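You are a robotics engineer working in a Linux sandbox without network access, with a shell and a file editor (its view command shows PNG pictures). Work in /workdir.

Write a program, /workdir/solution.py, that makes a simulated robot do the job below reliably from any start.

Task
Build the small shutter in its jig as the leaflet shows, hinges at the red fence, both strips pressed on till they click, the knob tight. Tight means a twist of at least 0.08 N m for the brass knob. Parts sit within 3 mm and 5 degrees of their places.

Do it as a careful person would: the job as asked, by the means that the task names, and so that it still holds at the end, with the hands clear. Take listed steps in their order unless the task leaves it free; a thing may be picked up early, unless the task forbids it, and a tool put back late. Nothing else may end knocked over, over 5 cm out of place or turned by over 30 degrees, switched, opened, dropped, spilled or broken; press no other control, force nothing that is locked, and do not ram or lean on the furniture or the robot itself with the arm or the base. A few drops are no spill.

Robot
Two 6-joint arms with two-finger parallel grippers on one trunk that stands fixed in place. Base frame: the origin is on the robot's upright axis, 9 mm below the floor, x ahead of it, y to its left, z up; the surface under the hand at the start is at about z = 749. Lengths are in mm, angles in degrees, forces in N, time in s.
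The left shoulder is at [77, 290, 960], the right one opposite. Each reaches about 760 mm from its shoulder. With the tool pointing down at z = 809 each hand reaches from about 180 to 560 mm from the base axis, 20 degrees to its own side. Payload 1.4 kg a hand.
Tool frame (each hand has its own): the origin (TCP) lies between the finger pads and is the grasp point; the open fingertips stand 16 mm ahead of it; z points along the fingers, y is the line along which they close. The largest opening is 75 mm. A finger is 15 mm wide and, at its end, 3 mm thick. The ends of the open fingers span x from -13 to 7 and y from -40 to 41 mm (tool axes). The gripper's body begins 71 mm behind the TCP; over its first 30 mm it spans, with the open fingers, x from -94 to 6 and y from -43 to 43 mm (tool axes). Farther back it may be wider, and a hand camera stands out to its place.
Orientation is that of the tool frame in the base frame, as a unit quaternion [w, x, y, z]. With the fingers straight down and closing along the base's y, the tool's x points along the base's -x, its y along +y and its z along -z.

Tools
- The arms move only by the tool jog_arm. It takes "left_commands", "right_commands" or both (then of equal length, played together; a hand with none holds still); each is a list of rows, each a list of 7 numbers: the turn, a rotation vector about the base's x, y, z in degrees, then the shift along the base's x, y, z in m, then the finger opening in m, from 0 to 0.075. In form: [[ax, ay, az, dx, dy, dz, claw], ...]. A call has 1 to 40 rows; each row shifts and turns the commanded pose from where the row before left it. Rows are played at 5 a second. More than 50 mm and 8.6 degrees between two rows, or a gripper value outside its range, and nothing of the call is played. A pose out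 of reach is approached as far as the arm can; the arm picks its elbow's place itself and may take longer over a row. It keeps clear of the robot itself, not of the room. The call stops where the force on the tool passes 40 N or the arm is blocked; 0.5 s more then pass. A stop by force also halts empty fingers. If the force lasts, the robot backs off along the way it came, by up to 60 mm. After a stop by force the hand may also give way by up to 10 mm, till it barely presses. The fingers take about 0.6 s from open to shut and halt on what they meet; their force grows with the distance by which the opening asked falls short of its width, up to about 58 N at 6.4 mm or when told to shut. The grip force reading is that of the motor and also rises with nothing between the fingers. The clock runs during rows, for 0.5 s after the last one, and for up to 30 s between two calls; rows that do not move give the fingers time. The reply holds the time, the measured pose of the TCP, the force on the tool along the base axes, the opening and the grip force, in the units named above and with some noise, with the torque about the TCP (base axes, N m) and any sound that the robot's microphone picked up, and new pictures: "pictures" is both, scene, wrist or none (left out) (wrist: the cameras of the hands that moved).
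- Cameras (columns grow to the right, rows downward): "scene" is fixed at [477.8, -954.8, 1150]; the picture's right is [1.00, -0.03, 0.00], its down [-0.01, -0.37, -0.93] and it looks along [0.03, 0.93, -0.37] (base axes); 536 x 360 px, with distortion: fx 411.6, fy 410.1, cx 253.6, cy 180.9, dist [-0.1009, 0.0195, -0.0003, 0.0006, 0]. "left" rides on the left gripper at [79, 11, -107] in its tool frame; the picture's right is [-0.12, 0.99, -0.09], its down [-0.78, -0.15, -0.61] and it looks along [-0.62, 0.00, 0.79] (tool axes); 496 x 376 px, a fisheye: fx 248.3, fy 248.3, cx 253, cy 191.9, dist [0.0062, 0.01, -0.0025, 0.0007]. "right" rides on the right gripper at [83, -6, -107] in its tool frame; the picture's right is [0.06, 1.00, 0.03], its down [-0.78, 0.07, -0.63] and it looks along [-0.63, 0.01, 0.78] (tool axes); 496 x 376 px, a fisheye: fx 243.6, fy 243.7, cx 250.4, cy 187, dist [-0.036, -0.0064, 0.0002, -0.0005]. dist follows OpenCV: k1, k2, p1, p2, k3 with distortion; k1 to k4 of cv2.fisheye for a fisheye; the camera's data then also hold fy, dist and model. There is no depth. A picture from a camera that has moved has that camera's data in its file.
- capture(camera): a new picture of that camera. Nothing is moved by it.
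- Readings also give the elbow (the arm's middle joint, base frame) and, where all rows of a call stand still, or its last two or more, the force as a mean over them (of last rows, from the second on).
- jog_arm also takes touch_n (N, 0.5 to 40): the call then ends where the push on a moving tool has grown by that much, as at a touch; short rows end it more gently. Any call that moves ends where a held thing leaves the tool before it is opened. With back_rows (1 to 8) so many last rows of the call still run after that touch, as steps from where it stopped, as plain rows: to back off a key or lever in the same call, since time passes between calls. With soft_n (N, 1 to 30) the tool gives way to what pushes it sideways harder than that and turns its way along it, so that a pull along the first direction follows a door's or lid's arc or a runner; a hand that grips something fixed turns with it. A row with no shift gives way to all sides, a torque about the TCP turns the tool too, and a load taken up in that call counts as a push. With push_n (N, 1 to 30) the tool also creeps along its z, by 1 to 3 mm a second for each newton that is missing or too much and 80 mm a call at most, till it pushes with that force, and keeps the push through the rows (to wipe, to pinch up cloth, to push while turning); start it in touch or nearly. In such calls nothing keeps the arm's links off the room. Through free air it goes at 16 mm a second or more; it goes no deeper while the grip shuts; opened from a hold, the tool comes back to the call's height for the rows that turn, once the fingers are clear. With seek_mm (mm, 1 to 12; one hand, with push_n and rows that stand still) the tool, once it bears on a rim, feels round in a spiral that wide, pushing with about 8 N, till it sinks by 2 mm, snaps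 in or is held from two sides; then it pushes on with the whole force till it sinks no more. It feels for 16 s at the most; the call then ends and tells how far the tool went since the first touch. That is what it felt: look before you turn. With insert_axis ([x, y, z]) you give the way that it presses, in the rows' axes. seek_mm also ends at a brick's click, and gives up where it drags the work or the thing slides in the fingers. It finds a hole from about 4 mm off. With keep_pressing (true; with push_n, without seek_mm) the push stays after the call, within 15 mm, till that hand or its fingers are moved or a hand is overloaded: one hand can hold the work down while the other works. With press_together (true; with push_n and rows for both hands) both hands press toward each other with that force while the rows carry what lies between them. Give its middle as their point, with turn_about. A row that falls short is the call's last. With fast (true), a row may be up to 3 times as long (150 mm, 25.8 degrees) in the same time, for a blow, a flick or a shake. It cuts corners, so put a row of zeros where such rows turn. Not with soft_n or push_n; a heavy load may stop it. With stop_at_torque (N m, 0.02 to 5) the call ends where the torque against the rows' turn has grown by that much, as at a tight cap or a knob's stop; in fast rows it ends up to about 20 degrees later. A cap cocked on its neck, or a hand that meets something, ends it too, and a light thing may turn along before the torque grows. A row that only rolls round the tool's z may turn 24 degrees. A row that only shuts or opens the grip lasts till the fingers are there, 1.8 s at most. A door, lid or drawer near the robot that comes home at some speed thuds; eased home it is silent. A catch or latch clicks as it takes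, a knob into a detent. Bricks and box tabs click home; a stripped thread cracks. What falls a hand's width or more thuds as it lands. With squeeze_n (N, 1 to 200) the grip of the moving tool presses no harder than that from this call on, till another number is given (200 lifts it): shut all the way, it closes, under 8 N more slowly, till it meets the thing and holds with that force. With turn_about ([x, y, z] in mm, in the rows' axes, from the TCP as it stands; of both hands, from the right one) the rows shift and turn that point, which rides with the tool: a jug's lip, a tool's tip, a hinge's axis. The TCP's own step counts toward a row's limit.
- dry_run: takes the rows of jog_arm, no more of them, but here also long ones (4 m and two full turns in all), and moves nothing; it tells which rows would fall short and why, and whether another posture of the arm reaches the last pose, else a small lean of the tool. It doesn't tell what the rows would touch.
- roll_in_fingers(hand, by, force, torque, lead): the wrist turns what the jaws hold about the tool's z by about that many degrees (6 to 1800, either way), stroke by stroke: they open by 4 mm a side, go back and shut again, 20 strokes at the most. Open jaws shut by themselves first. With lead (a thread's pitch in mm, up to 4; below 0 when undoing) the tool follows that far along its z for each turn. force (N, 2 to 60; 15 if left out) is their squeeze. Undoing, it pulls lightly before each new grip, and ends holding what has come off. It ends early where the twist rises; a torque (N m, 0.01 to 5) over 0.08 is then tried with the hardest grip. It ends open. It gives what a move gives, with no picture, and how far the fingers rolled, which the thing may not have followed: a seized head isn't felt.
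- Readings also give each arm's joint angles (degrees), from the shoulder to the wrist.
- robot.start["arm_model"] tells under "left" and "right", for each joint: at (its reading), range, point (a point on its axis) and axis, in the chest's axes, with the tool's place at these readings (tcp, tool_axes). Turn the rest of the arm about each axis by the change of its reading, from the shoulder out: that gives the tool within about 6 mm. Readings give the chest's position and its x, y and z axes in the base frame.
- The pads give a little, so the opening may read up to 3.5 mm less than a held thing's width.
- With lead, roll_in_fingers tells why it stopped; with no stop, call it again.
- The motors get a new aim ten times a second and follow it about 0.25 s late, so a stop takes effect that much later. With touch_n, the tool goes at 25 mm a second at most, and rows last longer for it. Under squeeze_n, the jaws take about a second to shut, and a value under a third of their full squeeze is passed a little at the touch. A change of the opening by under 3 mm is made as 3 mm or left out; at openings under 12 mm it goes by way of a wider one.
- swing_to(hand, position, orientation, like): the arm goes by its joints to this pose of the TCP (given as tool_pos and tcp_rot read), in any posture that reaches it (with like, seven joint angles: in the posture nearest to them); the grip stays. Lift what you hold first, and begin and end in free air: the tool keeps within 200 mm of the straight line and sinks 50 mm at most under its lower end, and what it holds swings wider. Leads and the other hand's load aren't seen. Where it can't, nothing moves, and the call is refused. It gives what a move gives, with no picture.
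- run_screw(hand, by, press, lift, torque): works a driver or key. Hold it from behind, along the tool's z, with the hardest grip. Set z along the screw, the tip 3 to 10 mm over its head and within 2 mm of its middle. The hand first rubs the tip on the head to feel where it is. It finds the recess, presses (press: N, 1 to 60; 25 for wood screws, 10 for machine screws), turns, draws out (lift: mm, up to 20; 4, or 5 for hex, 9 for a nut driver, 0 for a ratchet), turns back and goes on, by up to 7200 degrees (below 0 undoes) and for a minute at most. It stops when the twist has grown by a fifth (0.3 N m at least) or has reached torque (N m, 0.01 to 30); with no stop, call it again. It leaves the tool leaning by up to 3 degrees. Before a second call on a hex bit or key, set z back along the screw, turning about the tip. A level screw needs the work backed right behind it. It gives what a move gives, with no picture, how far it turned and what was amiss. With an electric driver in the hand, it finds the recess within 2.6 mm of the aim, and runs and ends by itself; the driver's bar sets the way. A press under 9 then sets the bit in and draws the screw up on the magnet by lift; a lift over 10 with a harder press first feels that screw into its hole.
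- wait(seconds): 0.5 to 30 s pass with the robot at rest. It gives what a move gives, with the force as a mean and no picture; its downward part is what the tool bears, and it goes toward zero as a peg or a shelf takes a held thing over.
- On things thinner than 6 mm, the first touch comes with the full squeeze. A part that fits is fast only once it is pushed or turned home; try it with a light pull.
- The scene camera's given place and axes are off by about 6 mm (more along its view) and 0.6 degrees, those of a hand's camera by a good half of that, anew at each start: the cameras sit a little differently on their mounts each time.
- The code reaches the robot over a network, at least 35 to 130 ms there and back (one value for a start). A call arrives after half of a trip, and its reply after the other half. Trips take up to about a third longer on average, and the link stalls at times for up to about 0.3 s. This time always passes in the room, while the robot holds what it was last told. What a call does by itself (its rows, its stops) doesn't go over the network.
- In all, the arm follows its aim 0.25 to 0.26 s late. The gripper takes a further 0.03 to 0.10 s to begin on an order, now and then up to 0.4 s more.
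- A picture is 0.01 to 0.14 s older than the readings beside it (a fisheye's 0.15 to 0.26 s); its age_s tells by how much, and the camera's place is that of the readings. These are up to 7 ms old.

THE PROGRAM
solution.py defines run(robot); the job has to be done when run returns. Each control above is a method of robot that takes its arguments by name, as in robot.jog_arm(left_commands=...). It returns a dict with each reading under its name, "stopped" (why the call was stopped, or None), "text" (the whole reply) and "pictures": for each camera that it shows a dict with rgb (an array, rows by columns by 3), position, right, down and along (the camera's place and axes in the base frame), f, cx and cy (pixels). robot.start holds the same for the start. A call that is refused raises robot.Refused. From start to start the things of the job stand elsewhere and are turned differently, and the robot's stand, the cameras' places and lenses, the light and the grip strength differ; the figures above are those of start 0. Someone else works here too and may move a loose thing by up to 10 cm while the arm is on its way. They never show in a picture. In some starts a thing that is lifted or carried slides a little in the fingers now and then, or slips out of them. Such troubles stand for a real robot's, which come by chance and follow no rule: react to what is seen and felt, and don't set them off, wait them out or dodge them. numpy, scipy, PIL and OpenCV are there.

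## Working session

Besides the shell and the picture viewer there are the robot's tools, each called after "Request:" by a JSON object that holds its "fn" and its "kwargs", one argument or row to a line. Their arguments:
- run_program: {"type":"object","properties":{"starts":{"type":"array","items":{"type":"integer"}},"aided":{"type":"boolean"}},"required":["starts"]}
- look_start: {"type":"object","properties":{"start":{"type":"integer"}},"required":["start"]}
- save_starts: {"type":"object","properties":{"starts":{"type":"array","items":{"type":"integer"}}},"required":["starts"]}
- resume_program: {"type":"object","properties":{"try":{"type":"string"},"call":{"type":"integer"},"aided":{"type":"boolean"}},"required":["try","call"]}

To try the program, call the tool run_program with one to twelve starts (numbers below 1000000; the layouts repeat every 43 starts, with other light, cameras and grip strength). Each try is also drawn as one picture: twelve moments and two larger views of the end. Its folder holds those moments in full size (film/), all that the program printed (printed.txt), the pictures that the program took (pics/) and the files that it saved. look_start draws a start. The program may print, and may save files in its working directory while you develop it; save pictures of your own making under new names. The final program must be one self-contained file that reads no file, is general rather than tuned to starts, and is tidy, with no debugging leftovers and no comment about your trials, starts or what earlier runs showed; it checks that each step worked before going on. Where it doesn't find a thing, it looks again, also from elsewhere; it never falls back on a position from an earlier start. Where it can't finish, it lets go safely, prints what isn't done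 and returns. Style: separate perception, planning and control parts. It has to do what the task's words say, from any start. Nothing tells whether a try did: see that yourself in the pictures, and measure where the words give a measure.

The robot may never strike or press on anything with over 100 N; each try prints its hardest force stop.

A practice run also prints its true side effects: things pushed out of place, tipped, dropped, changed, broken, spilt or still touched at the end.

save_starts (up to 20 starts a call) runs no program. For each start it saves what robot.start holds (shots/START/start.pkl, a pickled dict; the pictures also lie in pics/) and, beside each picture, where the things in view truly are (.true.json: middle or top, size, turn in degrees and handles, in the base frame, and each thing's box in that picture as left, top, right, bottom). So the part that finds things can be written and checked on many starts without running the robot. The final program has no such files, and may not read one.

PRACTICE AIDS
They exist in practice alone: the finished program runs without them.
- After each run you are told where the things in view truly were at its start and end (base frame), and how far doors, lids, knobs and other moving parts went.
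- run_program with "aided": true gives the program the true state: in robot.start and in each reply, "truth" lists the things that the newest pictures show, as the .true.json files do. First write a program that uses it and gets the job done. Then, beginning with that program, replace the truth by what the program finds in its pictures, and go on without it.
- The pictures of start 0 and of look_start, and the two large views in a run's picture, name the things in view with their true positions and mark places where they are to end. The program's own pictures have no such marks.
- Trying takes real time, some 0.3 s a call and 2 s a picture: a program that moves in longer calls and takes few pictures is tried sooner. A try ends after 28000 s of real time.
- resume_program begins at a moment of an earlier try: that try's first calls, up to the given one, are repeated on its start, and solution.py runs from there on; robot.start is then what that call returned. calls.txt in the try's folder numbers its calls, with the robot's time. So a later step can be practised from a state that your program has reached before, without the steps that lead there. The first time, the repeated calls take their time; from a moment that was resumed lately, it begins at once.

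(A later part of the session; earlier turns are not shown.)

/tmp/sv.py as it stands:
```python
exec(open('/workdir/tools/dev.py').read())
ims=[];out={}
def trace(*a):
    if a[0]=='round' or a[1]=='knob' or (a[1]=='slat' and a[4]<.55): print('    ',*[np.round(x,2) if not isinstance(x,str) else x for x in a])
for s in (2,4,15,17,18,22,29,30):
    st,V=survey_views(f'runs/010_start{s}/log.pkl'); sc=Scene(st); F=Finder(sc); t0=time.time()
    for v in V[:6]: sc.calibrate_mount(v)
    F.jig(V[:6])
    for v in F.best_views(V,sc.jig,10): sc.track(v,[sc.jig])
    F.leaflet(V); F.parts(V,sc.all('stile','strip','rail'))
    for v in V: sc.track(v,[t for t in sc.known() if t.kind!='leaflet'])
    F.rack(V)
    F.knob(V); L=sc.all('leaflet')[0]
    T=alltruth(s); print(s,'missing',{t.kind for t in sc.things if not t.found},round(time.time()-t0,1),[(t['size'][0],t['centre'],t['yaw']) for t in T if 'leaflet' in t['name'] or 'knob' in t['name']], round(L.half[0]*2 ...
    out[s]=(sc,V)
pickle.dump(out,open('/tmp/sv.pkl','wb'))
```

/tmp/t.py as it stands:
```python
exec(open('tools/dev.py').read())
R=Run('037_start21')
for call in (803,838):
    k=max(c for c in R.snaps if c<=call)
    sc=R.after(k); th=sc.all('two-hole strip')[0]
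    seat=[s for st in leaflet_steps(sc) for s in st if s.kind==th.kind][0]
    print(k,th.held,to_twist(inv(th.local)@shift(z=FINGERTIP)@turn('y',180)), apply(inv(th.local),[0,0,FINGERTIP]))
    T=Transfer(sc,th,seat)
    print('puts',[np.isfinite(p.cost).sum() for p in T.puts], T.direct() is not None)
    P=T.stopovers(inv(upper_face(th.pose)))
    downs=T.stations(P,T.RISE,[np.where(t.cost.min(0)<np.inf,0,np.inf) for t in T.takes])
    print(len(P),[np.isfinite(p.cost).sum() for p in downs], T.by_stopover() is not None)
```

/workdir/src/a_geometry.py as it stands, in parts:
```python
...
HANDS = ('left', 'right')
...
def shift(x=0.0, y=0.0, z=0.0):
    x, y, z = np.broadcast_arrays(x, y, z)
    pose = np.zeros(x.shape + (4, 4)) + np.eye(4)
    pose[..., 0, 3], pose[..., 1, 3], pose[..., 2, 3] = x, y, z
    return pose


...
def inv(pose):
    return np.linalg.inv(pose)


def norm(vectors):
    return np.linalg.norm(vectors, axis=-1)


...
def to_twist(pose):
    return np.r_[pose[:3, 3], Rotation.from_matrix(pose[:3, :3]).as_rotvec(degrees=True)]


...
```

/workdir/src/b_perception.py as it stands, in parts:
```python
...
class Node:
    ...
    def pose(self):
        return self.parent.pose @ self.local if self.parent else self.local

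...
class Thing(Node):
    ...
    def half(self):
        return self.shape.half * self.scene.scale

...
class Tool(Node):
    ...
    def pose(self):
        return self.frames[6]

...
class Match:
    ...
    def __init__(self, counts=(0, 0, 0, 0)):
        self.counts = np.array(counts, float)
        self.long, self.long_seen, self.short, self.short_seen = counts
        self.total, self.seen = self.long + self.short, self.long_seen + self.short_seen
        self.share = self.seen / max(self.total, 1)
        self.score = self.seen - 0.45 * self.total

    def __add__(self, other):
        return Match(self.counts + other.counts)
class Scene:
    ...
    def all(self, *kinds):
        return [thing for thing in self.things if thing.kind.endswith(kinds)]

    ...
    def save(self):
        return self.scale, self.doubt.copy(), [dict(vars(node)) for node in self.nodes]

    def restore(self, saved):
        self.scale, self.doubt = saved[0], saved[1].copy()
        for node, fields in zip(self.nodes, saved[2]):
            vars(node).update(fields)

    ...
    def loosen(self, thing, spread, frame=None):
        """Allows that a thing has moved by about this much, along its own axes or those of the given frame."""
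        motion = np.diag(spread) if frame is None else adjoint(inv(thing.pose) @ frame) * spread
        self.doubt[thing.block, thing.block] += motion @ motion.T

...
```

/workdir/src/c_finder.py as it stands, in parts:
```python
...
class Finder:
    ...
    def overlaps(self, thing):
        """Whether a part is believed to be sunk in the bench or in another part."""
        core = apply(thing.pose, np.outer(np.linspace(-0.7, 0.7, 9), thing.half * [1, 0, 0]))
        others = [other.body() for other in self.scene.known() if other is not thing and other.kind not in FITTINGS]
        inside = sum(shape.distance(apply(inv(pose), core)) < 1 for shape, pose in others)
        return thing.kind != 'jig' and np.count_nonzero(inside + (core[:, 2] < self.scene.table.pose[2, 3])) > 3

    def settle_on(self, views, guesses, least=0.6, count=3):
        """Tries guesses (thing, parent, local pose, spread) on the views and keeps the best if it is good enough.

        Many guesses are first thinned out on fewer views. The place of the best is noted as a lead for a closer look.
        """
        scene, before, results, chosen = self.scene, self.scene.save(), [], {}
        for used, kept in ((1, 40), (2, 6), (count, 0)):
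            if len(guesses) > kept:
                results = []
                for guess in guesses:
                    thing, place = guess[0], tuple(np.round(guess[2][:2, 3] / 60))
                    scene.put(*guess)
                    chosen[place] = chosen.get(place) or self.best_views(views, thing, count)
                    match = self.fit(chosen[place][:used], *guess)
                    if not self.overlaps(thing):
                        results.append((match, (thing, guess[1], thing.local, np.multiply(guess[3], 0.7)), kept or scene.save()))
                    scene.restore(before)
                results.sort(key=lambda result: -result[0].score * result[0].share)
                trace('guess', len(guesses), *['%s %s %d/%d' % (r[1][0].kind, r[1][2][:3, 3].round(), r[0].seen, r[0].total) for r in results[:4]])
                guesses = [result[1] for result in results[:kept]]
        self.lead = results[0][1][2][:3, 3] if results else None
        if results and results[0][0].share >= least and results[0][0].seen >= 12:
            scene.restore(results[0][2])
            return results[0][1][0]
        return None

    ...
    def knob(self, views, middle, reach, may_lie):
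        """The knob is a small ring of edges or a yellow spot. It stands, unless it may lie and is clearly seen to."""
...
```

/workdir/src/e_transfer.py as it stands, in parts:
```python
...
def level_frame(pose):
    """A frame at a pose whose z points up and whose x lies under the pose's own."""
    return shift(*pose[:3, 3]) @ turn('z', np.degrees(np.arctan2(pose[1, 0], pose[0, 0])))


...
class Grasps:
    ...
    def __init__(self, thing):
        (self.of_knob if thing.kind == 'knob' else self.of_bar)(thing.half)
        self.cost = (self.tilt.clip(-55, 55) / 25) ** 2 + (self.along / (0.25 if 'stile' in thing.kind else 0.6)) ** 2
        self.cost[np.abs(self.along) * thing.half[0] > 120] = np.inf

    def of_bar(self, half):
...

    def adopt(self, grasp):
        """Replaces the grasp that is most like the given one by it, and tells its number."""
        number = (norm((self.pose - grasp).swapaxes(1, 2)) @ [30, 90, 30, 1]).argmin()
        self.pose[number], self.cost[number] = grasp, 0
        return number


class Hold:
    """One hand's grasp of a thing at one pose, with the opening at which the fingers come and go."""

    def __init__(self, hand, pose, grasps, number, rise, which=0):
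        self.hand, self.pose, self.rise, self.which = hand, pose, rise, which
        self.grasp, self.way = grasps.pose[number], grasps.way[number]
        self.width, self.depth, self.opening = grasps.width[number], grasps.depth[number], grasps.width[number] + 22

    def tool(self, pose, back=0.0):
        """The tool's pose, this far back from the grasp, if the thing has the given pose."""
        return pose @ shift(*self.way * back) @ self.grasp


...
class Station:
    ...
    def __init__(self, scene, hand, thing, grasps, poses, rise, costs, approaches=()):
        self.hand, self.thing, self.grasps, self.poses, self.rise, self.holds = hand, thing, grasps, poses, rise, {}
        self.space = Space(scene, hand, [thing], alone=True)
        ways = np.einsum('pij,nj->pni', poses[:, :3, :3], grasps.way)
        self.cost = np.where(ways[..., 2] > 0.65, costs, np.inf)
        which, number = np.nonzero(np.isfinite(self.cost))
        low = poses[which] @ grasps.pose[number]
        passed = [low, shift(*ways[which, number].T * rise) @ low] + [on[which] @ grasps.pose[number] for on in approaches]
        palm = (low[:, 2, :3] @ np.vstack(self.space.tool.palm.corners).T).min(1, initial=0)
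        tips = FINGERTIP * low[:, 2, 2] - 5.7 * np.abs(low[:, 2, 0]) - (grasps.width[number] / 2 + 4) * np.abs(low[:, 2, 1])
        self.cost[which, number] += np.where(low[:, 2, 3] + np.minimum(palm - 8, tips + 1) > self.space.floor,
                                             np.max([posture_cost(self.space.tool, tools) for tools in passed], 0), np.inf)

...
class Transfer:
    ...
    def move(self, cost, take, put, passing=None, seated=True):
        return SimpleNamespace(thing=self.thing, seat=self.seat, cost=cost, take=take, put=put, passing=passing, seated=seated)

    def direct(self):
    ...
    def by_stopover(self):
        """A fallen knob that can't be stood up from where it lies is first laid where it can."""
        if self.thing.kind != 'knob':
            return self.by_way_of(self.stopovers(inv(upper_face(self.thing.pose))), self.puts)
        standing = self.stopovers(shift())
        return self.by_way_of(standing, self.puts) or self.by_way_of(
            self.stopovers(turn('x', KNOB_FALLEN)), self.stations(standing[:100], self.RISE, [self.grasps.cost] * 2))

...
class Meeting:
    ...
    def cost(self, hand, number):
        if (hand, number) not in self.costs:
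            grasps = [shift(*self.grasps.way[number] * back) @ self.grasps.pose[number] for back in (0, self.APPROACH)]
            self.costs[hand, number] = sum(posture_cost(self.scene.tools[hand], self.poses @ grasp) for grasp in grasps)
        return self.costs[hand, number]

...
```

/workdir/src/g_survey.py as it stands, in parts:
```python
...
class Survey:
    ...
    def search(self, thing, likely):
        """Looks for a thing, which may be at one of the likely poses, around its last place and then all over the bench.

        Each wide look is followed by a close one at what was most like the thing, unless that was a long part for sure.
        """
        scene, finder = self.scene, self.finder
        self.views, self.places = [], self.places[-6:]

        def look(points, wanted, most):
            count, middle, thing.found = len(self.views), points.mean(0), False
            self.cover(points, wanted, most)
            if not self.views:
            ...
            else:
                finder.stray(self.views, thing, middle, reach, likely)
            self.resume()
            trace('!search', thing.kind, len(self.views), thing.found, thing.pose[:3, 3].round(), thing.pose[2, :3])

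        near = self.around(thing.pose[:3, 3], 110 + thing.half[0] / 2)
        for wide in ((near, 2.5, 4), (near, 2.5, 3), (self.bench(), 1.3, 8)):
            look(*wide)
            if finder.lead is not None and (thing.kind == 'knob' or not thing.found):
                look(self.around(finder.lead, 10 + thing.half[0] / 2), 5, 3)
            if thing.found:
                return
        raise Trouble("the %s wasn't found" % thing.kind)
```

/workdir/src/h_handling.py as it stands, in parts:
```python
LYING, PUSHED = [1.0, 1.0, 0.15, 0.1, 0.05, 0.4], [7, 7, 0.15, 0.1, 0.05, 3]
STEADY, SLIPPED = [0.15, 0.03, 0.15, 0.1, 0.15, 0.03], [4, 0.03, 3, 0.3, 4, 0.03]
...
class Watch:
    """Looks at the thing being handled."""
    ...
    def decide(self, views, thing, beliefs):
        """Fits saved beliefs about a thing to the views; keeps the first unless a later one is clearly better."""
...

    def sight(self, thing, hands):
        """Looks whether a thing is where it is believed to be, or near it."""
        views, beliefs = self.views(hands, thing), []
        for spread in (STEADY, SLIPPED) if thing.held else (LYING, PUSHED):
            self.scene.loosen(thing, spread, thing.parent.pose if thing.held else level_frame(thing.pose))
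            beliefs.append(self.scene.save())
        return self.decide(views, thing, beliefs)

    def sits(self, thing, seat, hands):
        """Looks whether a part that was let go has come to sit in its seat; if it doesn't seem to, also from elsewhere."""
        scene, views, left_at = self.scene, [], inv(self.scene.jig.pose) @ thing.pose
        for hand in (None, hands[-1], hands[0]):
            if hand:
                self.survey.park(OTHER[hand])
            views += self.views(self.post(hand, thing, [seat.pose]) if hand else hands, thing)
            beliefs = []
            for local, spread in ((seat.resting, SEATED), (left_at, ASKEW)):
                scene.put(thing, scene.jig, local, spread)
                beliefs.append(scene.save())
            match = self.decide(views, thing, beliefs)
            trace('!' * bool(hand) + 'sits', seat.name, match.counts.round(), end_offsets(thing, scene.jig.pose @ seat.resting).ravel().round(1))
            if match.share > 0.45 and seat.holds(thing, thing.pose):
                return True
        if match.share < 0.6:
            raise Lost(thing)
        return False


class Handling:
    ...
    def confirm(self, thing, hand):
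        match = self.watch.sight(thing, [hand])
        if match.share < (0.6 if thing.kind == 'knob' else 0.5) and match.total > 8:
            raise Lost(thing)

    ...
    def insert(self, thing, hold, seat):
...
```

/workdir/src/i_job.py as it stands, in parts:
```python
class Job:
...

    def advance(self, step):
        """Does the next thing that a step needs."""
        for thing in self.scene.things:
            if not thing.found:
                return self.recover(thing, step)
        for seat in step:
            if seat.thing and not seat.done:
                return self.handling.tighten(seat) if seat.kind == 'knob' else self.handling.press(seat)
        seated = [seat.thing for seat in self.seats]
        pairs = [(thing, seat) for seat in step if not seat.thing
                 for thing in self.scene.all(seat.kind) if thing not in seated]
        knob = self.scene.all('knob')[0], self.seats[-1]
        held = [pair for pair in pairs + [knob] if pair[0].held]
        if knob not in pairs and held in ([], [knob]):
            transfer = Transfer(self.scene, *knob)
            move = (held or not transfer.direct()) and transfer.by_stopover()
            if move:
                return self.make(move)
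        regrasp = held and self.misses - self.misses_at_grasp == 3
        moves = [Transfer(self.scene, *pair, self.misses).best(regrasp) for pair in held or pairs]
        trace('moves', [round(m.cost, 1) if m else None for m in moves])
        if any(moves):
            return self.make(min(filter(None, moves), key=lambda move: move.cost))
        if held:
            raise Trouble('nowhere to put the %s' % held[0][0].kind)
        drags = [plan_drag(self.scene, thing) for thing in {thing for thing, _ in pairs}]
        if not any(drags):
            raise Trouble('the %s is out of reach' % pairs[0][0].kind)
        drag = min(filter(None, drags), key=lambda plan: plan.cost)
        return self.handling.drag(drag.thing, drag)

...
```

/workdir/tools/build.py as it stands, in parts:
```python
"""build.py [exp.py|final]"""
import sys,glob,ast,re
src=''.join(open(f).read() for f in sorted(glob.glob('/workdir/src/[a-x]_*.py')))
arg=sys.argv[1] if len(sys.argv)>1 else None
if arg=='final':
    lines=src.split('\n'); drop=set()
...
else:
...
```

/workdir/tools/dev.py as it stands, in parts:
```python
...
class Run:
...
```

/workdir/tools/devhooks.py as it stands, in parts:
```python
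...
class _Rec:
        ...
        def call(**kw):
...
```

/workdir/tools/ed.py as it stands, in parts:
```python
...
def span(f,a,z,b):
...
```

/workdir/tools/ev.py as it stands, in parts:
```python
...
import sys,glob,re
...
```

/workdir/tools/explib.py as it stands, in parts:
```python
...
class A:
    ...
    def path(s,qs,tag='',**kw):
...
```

```bash
cd /workdir && cat > /tmp/e.py <<'E'
import sys; sys.path.insert(0,'tools'); from ed import *
sub('b','''        self.score = self.seen - 0.45 * self.total
''','''        self.score = self.seen - 0.45 * self.total
        self.ends_amiss = self.short_seen < 0.25 * self.short - 1.5
''')
span('h','    def sight(self','    def sits(','''    def sight(self, thing, hands):
        """Looks whether a thing is near where it is believed to be. A held part whose ends aren't seen may have slid."""
        scene, views, beliefs = self.scene, self.views(hands, thing), []
        for spread in (STEADY, SLIPPED) if thing.held else (LYING, PUSHED):
            scene.loosen(thing, spread, thing.parent.pose if thing.held else level_frame(thing.pose))
            beliefs.append(scene.save())
        match = self.decide(views, thing, beliefs)
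        if not (thing.held and match.long and match.ends_amiss):
            return match
        for slid in np.outer(np.arange(10, 0.7 * thing.half[0], 10), (-1, 1)).ravel():
            scene.restore(beliefs[1])
            thing.local = thing.local @ shift(slid)
            beliefs.append(scene.save())
        return self.decide(views, thing, beliefs)

''')
sub('h',"if match.share < (0.6 if thing.kind == 'knob' else 0.5) and match.total > 8:","if match.ends_amiss or match.total > 8 and match.share < (0.6 if thing.kind == 'knob' else 0.5):")
sub('e',"np.minimum(palm - 8, tips + 1) > self.space.floor,","np.minimum(palm - 8, tips + give) > self.space.floor,")
sub('e',"        low = poses[which] @ grasps.pose[number]\n","        low, give = poses[which] @ grasps.pose[number], 1 + 5 * (number == grasps.adopted)\n")
sub('e','''        self.cost[np.abs(self.along) * thing.half[0] > 120] = np.inf
''','''        self.cost[np.abs(self.along) * thing.half[0] > 120], self.adopted = np.inf, -1
''')
span('e','    def adopt(','\n\nclass Hold','''    def adopt(self, grasp):
        """Replaces the grasp that is most like the given one by it, and tells its number."""
        self.adopted = (norm((self.pose - grasp).swapaxes(1, 2)) @ [30, 90, 30, 1]).argmin()
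        self.pose[self.adopted], self.cost[self.adopted] = grasp, 0
        return self.adopted
''')
E
python3 /tmp/e.py; timeout 250 python3 /tmp/t.py
cat > tools/si.py <<'E'
"""si.py run:call[:nviews] ...: replays Watch.sight for the held thing"""
exec(open('/workdir/tools/dev.py').read())
for a in sys.argv[1:]:
    a=a.split(':'); R=Run(a[0]); call=int(a[1]); n=int(a[2]) if len(a)>2 else 2
    V=R.views(call-n+1,call); sc=R.scene(call-n+1); th=[t for t in sc.things if t.held][0]; it=iter(V)
    arms={h:SimpleNamespace(look=lambda:next(it)) for h in HANDS}; was=th.local; t=time.time()
    m=Watch(sc,arms,None).sight(th,[v.hand for v in V]); print(a,th.kind,m.counts.round(),to_twist(inv(was)@th.local),round(time.time()-t,1))
E
python3 tools/si.py 037_start21:751 037_start22:530 037_start26:406
```

```text
801 True [-38.79   0.01  -2.71   1.71 -24.92  -0.35] [-38.79   0.01  -2.71]
puts [np.int64(789), np.int64(0)] True
592 [np.int64(93), np.int64(0)] True
831 True [-33.3    0.04  -3.37   1.69 -26.83  -0.35] [-33.3    0.04  -3.37]
puts [np.int64(788), np.int64(0)] False
592 [np.int64(93), np.int64(0)] True
['037_start21', '751'] two-hole strip [148. 142.  56.  55.] [-67.31   0.01   0.04  -1.47  -0.02   0.04] 2.6
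['037_start22', '530'] slat [29. 22. 11.  4.] [-10.24  -0.03   0.83   0.02   0.98   0.02] 0.7
['037_start26', '406'] slat [56. 24. 12.  1.] [-0.17  0.29  0.14 -0.1   0.19 -0.09] 1.0
```

```bash
cd /workdir && for s in 6 7 22 26 13 25; do python3 tools/ev.py 037_start$s | cut -c1-2200; done; grep -h "stroke\|tightened" runs/037_start{13,16,25}/trace.txt | grep -v "\[\]"
```

```text
== 037_start6 41 DROP knob [491 30 848]; 50 ?knob 4 [457 35 771] [-0.08 -0.07 -0.99]; 56 ?knob 7 [458 36 774] [0.03 -0.01 -1]; 142 hinged stile could not be lined up*; 254 DROP rail [554 102 872]; 263 ?rail 4 [602 143 757] [-0 -0 1]; 306 DROP slat [403 129 863]; 315 ?slat 4 [632 -63 769] [-0.01 0.4 0.92]; 351 DROP slat [377 234 830]; 360 ?slat 4 [381 236 769] [0 1 0]; 468 slat 5 didn't go in; 510 slat 6 didn't go in******; 662 sits slat 6 [90 73 20 10] [-0 3.5 14.9 -0.2 4 21.8]; 664 sits slat 6 [103 82 25 11] [0.6 0.5 12.1 0.5 0.2 17.5]; 664 slat 6 sits askew; 693 sits slat 6 [86 73 8 3] [1 -0.5 -0.3 0.1 -0.2 16.4]; 695 sits slat 6 [123 109 13 8] [-0.9 -0.5 0.1 -1.8 -0.3 17]; 695 slat 6 sits askew; 723 sits slat 6 [72 61 11 2] [2.8 1.5 1.9 2 1.2 17.4]; 725 sits slat 6 [104 68 22 4] [5.9 5.3 7.6 4.9 6.1 25.5]; 725 slat LOST; 733 ?slat 4 [407 98 789] [0.22 0.96 -0.17]
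== 037_start7 35 gap 37.10 31.32; 35 hinged stile LOST; 44 ?hinged stile 4 [294 -445 755] [-0 0 1]; 56 DROP studded stile [336 -310 831]; 65 ?studded stile 4 [341 -356 756] [0 -1 0]; 180 DROP rail [596 31 802]; 189 ?rail 4 [685 15 748] [-0 -0 1]; 363 DROP slat [366 183 831]; 372 ?slat 4 [319 198 763] [-0 0.03 1]; 419 DROP slat [392 193 852]; 428 ?slat 4 [395 190 755] [0.16 0.99 0.03]; 449 slat 6 didn't go in; 489 slat 7 didn't go in; 635 DROP knob [380 -142 882]; 644 ?knob 4 [373 -145 774] [-0 0.06 1]; 650 ?knob 7 [375 -145 776] [0.02 -0.15 0.99]; 660 SLIP; 660 right arm was stopped on its way; 669 ?knob 4 [372 -144 775] [-0.01 -0.14 0.99]; 675 ?knob 7 [372 -144 774] [0.05 -0.12 0.99]; 683 SLIP; 683 gap 0.00 26.92; 683 knob LOST; 692 ?knob 4 [368 -144 774] [0.01 -0.19 0.98]; 698 ?knob 7 [370 -144 775] [0.01 0.04 1]; 726 {'heard': 'thud'}; 731 sits knob [0 0 71 12] [-0 0 0 -0 0 0]; 733 sits knob [0 0 95 20] [0 -0 -0 0 -0 -0]; 733 knob LOST; 741 ?knob 4-; 747 ?knob 7-; 753 ?knob 10-; 761 ?knob 13-; 777 ?knob 21-; 783 ?knob 24-; 783 knob wasn't found; 791 ?knob 4-; 797 ?knob 7-; 803 ?knob 10-; 809 ?knob 13-; 825 ?knob 21-; 831 ?knob 24-; 831 knob wasn't found; 839 ?knob 4-; 845 ?knob 7-; 851 ?knob 10-; 857 ?knob 13-; 873 ?knob 21-; 879 ?knob 24-; 879 knob wasn't found; 887 ?knob 4-; 893 ?knob 7-; 899 ?knob 10-; 905 ?knob 13-; 921 ?knob 21-; 927 ?knob 24-; 927 knob wasn't found; 935 ?knob 4-; 941 ?knob 7-; 947 ?knob 10-; 953 ?knob 13-; 969 ?knob 21-; 975 ?knob 24-; 975 knob wasn't found; 983 ?knob 4-; 989 ?knob 7-; 995 ?knob 10-; 1001 ?knob 13-; 1017 ?knob 21-; 1023 ?knob 24-; 1023 knob wasn't found
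== 037_start22 33 knob LOST; 41 ?knob 4 [611 -64 751] [-0 0 1]; 47 ?knob 7 [612 -64 750] [0 -0 1]; 61 DROP knob [512 88 850]; 70 ?knob 4 [474 52 754] [-0 0.48 0.88]; 76 ?knob 7 [471 53 758] [0.01 -0.52 0.86]; 136 DROP hinged stile [495 -205 815]; 145 ?hinged stile 4 [523 -218 750] [-0 0.02 1]; 195 hinged stile didn't go in; 225 SLIP; 225 gap 0.00 30.48; 225 rail LOST; 234 ?rail 4 [373 604 743] [-0 0 1]; 276 DROP rail [618 413 857]; 285 ?rail 4 [700 421 743] [0 0 1]; 346 slat 1 didn't go in; 367 sits slat 1 [74 39 10 7] [0 -0 -0 0 0 -0]; 443 sits slat 4 [88 60 10 3] [0.1 -0.5 0.1 0.1 -0.4 0]; 465 slat 5 didn't go in***********
== 037_start26 67 DROP studded stile [325 -335 836]; 76 ?studded stile 4 [318 -328 747] [-0 -0 1]; 105 SLIP; 105 right arm was stopped on its way; 114 ?studded stile 4 [543 -211 748] [0 1 0.01]; 175 DROP rail [472 219 818]; 184 ?rail 4 [484 229 740] [-0 0 1]; 265 DROP slat [393 389 828]; 274 ?slat 4 [391 413 752] [0.01 1 0.05]; 285 DROP slat [364 452 805]; 294 ?slat 4 [363 462 754] [0.01 0.08 1]; 320 sits slat 1 [108 43 11 7] [-0 -0 -0 -0 0 -0]; 322 sits slat 1 [108 43 13 7] [-0 0 -0 -0 0 -0]; 322 slat LOST; 330 ?slat 4 [563 -278 752] [0.03 0.47 0.88]; 355 slat 1 didn't go in****
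== 037_start13 40 DROP knob [627 48 804]; 49 ?knob 4 [664 43 763] [-0.02 0.96 0.29]; 55 ?knob 7-; 61 ?knob 10 [797 104 800] [0.02 -0.04 1]; 67 ?knob 13-; 83 ?knob 21-; 89 ?knob 24-; 89 knob wasn't found; 97 ?knob 4-; 103 ?knob 7-; 109 ?knob 10-; 115 ?knob 13-; 131 ?knob 21-; 137 ?knob 24 [662 42 763] [-0.01 0.95 0.3 ]; 165 knob LOST; 173 ?knob 4 [571 553 762] [0.01 0.94 0.33]; 179 ?knob 7 [571 553 761] [0.01 0.94 0.34]; 190 gap 0.00 26.74; 190 knob LOST; 200 ?knob 4 [523 509 762] [-0.01 0.94 0.34]; 206 ?knob 7 [523 510 762] [0.01 0.94 0.33]; 233 DROP hinged stile [506 3 856]; 242 ?hinged stile 4 [528 3 785] [-0 0.02 1]; 325 studded stile didn't go in*; 375 DROP rail [495 395 834]; 384 ?rail 4 [498 410 767] [-0.11 0 -0.99]; 512 DROP slat [412 440 883]; 521 ?slat 4-; 527 ?slat 7 [410 455 780] [-0.22 -0 0.98]; 609 slat LOST; 617 ?slat 4 [415 457 771] [-0.19 0.93 -0.31]; 629 DROP slat [376 366 848]; 638 ?slat 4 [411 376 762] [0.01 0.39 0.92]; 673 gap 0.00 28.14; 673 slat LOST; 683 ?slat 4 [415 456 767] [-0.19 0.98 0.03]; 690 gap 31.60 28.14; 690 slat LOST; 700 ?slat 4 [417 454 766] [-0.18 0.98 0.02]; 707 gap 31.90 28.14; 707 slat LOST; 717 ?slat 4 [419 452 766] [-0.18 0.98 0.01]; 719 slat LOST; 727 ?slat 4 [361 448 769] [-0 -0.1 1]; 821 DROP three [671 -208 820]; 830 ?three 4 [427 128 792] [-0 0.01 1]; 839 SLIP; 839 gap 4.30 31.15; 839 three LOST; 849 ?three 4 [698 -208 769] [-0 -0.21 0.98]; 1130 tightened left 32 10 0.04 44 0.22
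== 037_start25 42 DROP knob [538 -209 818]; 51 ?knob 4 [515 -164 764] [-0.01 0.98 0.19]; 57 ?knob 7 [517 -162 759] [0 0.93 0.36]; 184 dragged [-127.34 43.05 -0] [-128.53 41.53 0.25] [-0.5, 0.0, 3.5]; 193 ?rail 4 [574 319 745] [0 -0 1]; 254 DROP slat [442 273 826]; 263 ?slat 4 [400 277 759] [-0.02 -0.04 1]; 363 DROP slat [431 107 848]; 372 ?slat 4 [445 152 741] [0 0.99 0.17]; 472 slat LOST; 480 ?slat 4 [415 243 757] [0 0.07 1]; 545 dragged [-48.74 -2.41 -0] [-50.32 -1.38 -1.84] [1.9, -0.3, 0.7]; 554 ?slat 4 [402 150 741] [0 0.99 0.12]; 561 dragged [-32.37 -9.62 -0] [-34.42 -8.83 -2.11] [0.6, 0.2, 1.3]; 570 ?slat 4 [374 144 742] [-0.01 1 0.01]; 624 DROP three [484 -350 810]; 633 ?three 4 [474 -369 741] [-0 -0 1]; 881 tightened right 32 10 0.04 44 0.22
1119|2564 stroke [0.15 0.16 0.16 0.11 0.1 ]
1129|2582 stroke [0.12 0.26 0.24 0.1  0.26]
1130|2583 !tightened left 32 10 0.04 44 0.22
753|1644 stroke [0.14 0.22 0.24 0.15 0.23]
754|1646 !tightened left 26 10 0.04 32 0.21
871|1965 stroke [0.13 0.14 0.12 0.08 0.16]
880|1980 stroke [0.17 0.32 0.18 0.16 0.2 ]
881|1981 !tightened right 32 10 0.04 44 0.22
```

```bash
cd /workdir && for d in runs/03[5-7]_*; do grep -B1 '!search' $d/trace.txt | python3 -c "
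import sys,re
L=[l for l in sys.stdin if l.strip()!='--']
o=[]
for a,b in zip(L,L[1:]):
    if '!search' in b and 'knob' not in b and 'guess' in a:
        m=re.search(r'(\d+)/(\d+)',a)
        if m: o.append('%s:%s %.2f/%s'%(b.split('|')[0],b.split(' True')[0].split(' False')[0].split()[-2],int(m[1])/max(1,int(m[2])),m[2]))
if o: print('$d'[5:],'; '.join(o))
"; done
```

```text
036_start1 61:stile 0.84/1040
036_start11 176:rail 0.86/430
036_start17 156:rail 0.88/482
036_start27 161:rail 0.96/387; 178:rail 0.91/417
036_start4 132:rail 0.98/457
036_start8 157:rail 0.98/405
037_start13 242:stile 0.78/861; 384:rail 0.97/343; 521:slat 0.50/154; 527:slat 0.70/219; 617:slat 0.70/186; 638:slat 0.92/143; 683:slat 0.88/176; 700:slat 0.96/158; 717:slat 0.89/169; 727:slat 0.70/135; 830:strip 0.84/202; 849:strip 0.95/133
037_start16 49:stile 0.92/1302; 174:rail 0.92/480; 279:slat 0.99/210; 380:slat 0.86/195; 492:strip 0.99/538
037_start21 108:stile 0.92/1340; 278:slat 0.88/170; 363:slat 0.96/180; 455:slat 0.84/173; 473:slat 0.85/182; 489:slat 0.97/215; 545:slat 0.76/231; 561:slat 0.83/192; 604:slat 0.84/202; 621:slat 0.91/195; 679:strip 0.99/522
037_start22 145:stile 0.91/949; 234:rail 0.96/468; 285:rail 0.95/496
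037_start25 193:rail 0.98/495; 263:slat 0.82/158; 372:slat 0.96/218; 480:slat 0.92/192; 554:slat 0.98/205; 570:slat 0.83/203; 633:strip 0.94/626
037_start26 76:stile 0.89/1031; 114:stile 0.82/1248; 184:rail 0.91/464; 274:slat 0.98/174; 294:slat 0.81/170; 330:slat 0.88/59
037_start6 263:rail 0.97/466; 315:slat 0.95/92; 360:slat 0.96/223; 733:slat 0.82/168
037_start7 44:stile 0.91/962; 65:stile 0.89/610; 189:rail 0.96/527; 372:slat 0.88/197; 428:slat 0.97/211
```

```bash
cd /workdir && cat > /tmp/e.py <<'E'
import sys; sys.path.insert(0,'tools'); from ed import *
sub('g',"Each wide look is followed by a close one at what was most like the thing, unless that was a long part for sure.","Each wide look is followed by a close one at what was most like the thing.")
sub('g',"if finder.lead is not None and (thing.kind == 'knob' or not thing.found):","if finder.lead is not None:")
sub('c',"                    if not self.overlaps(thing):\n","                    if not self.overlaps(thing) and (kept or not match.ends_amiss):\n")
sub('i',"move = (held or not transfer.direct()) and transfer.by_stopover()","move = (held or self.in_the_way(knob[0]) or not transfer.direct()) and transfer.by_stopover()")
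sub('i',"key=lambda move: move.cost))\n        if held:","key=lambda move: (not self.in_the_way(move.thing), move.cost)))\n        if held:")
sub('i','''    def advance(self, step):''','''    def in_the_way(self, thing):
        """Whether a loose thing lies in or on the jig."""
        jig = self.scene.jig
        return (np.abs((inv(jig.pose) @ thing.pose)[:2, 3]) < jig.half[:2]).all()

    def advance(self, step):''')
E
python3 /tmp/e.py; python3 tools/build.py; cat tools/sv.py; ls runs | sed 's/_start.*//' | uniq -c | tail -8; df -h /workdir | tail -1
```

```text
2814 lines
"""sv.py runs...: replays the survey on recorded views and checks it against the truth"""
exec(open('/workdir/tools/dev.py').read())
if os.environ.get('T'):
    def trace(*a): print(*['%.2f'%x if isinstance(x,float) else x for x in a])
def replay(name):
    R=Run(name); last=max(int(l.split('|')[0]) for l in open(R.dir+'/trace.txt') if '!survey' in l); V=R.views(1,last); sc=Scene(R.start)
    class S(Survey):
        def look_from(s,hand,route):
            if V: s.views.append(V.pop(0)); sc.enter(s.views[-1])
            return True
        def cover(s,points,wanted,most):
            for _ in range(most): s.look_from(0,0)
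    s=S(sc,None,R.start); s.find_kit(); return R,sc,s,last
def check(R,sc,s,last):
    T={}
    for c in R.calls[:last]:
        for t in c[2].get('truth',[]): T[(t['name'],tuple(t['centre'][:2]))]=t
    A=[];B=[];bad=[];size=0;K=[]
    for t in sc.known():
        c=[x for x in T.values() if x['name'].endswith(t.kind) and t.kind not in FITTINGS]
        if not c: continue
        mid=apply(t.body()[1],(t.shape.low+t.shape.high)/2); x=min(c,key=lambda x:norm(x['centre']-mid)); K.append(t.kind); A.append(mid); B.append(x['centre'])
        if 'stile' in t.kind:
            size=x['size'][0]/310
            if abs((yaw(t.pose)-x['yaw']+180)%360-180)>20: bad.append('FLIP '+t.kind)
    A=np.array(A);B=np.array(B); r=Rotation.align_vectors(B-B.mean(0),A-A.mean(0))[0]; e=norm(r.apply(A-A.mean(0))-B+B.mean(0))
    M={}; bad+=[(k,a.round()) for k,a,x in zip(K,A,e) if x>max(6,.6*e.max())]
    for v in s.views:
        sv=sc.save()
        for t,m in sc.track(v,[t for t in sc.known() if t.kind not in FITTINGS[1:]]).items(): M[t.kind]=M.get(t.kind,Match())+m
        sc.restore(sv)
    return 'err %.1f/%.1f dz %.1f scale %+.3f+-%.3f'%(e.mean(),e.max(),(A-B).mean(0)[2],sc.scale-size,sc.doubt[0,0]**.5),' '.join('%s %d'%(k[:3],100*m.share) for k,m in M.items()),bad,[t.kind for t in sc.things if not t.found]
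if __name__=='__main__':
  for name in sys.argv[1:]:
    t0=time.process_time(); R,sc,s,last=replay(name); t1=time.process_time()-t0
    print(name[4:],len(s.views),'%.0fs'%t1,*check(R,sc,s,last),flush=True)
    pickle.dump(dict(start=R.start,scene=sc),open(f'/workdir/data/scene_{int(name.split("start")[1])%43}.pkl','wb'))
      1 030
      1 031
      1 032
      1 033
     12 034
     12 035
     12 036
      8 037
/dev/vda        252G  7.2G   75G   9% /
```

```bash
cd /workdir && (nice python3 tools/sv.py $(ls runs | grep -E '^03[56]_') > /tmp/sv.txt 2>&1 &)
```

```text
(no output)
```

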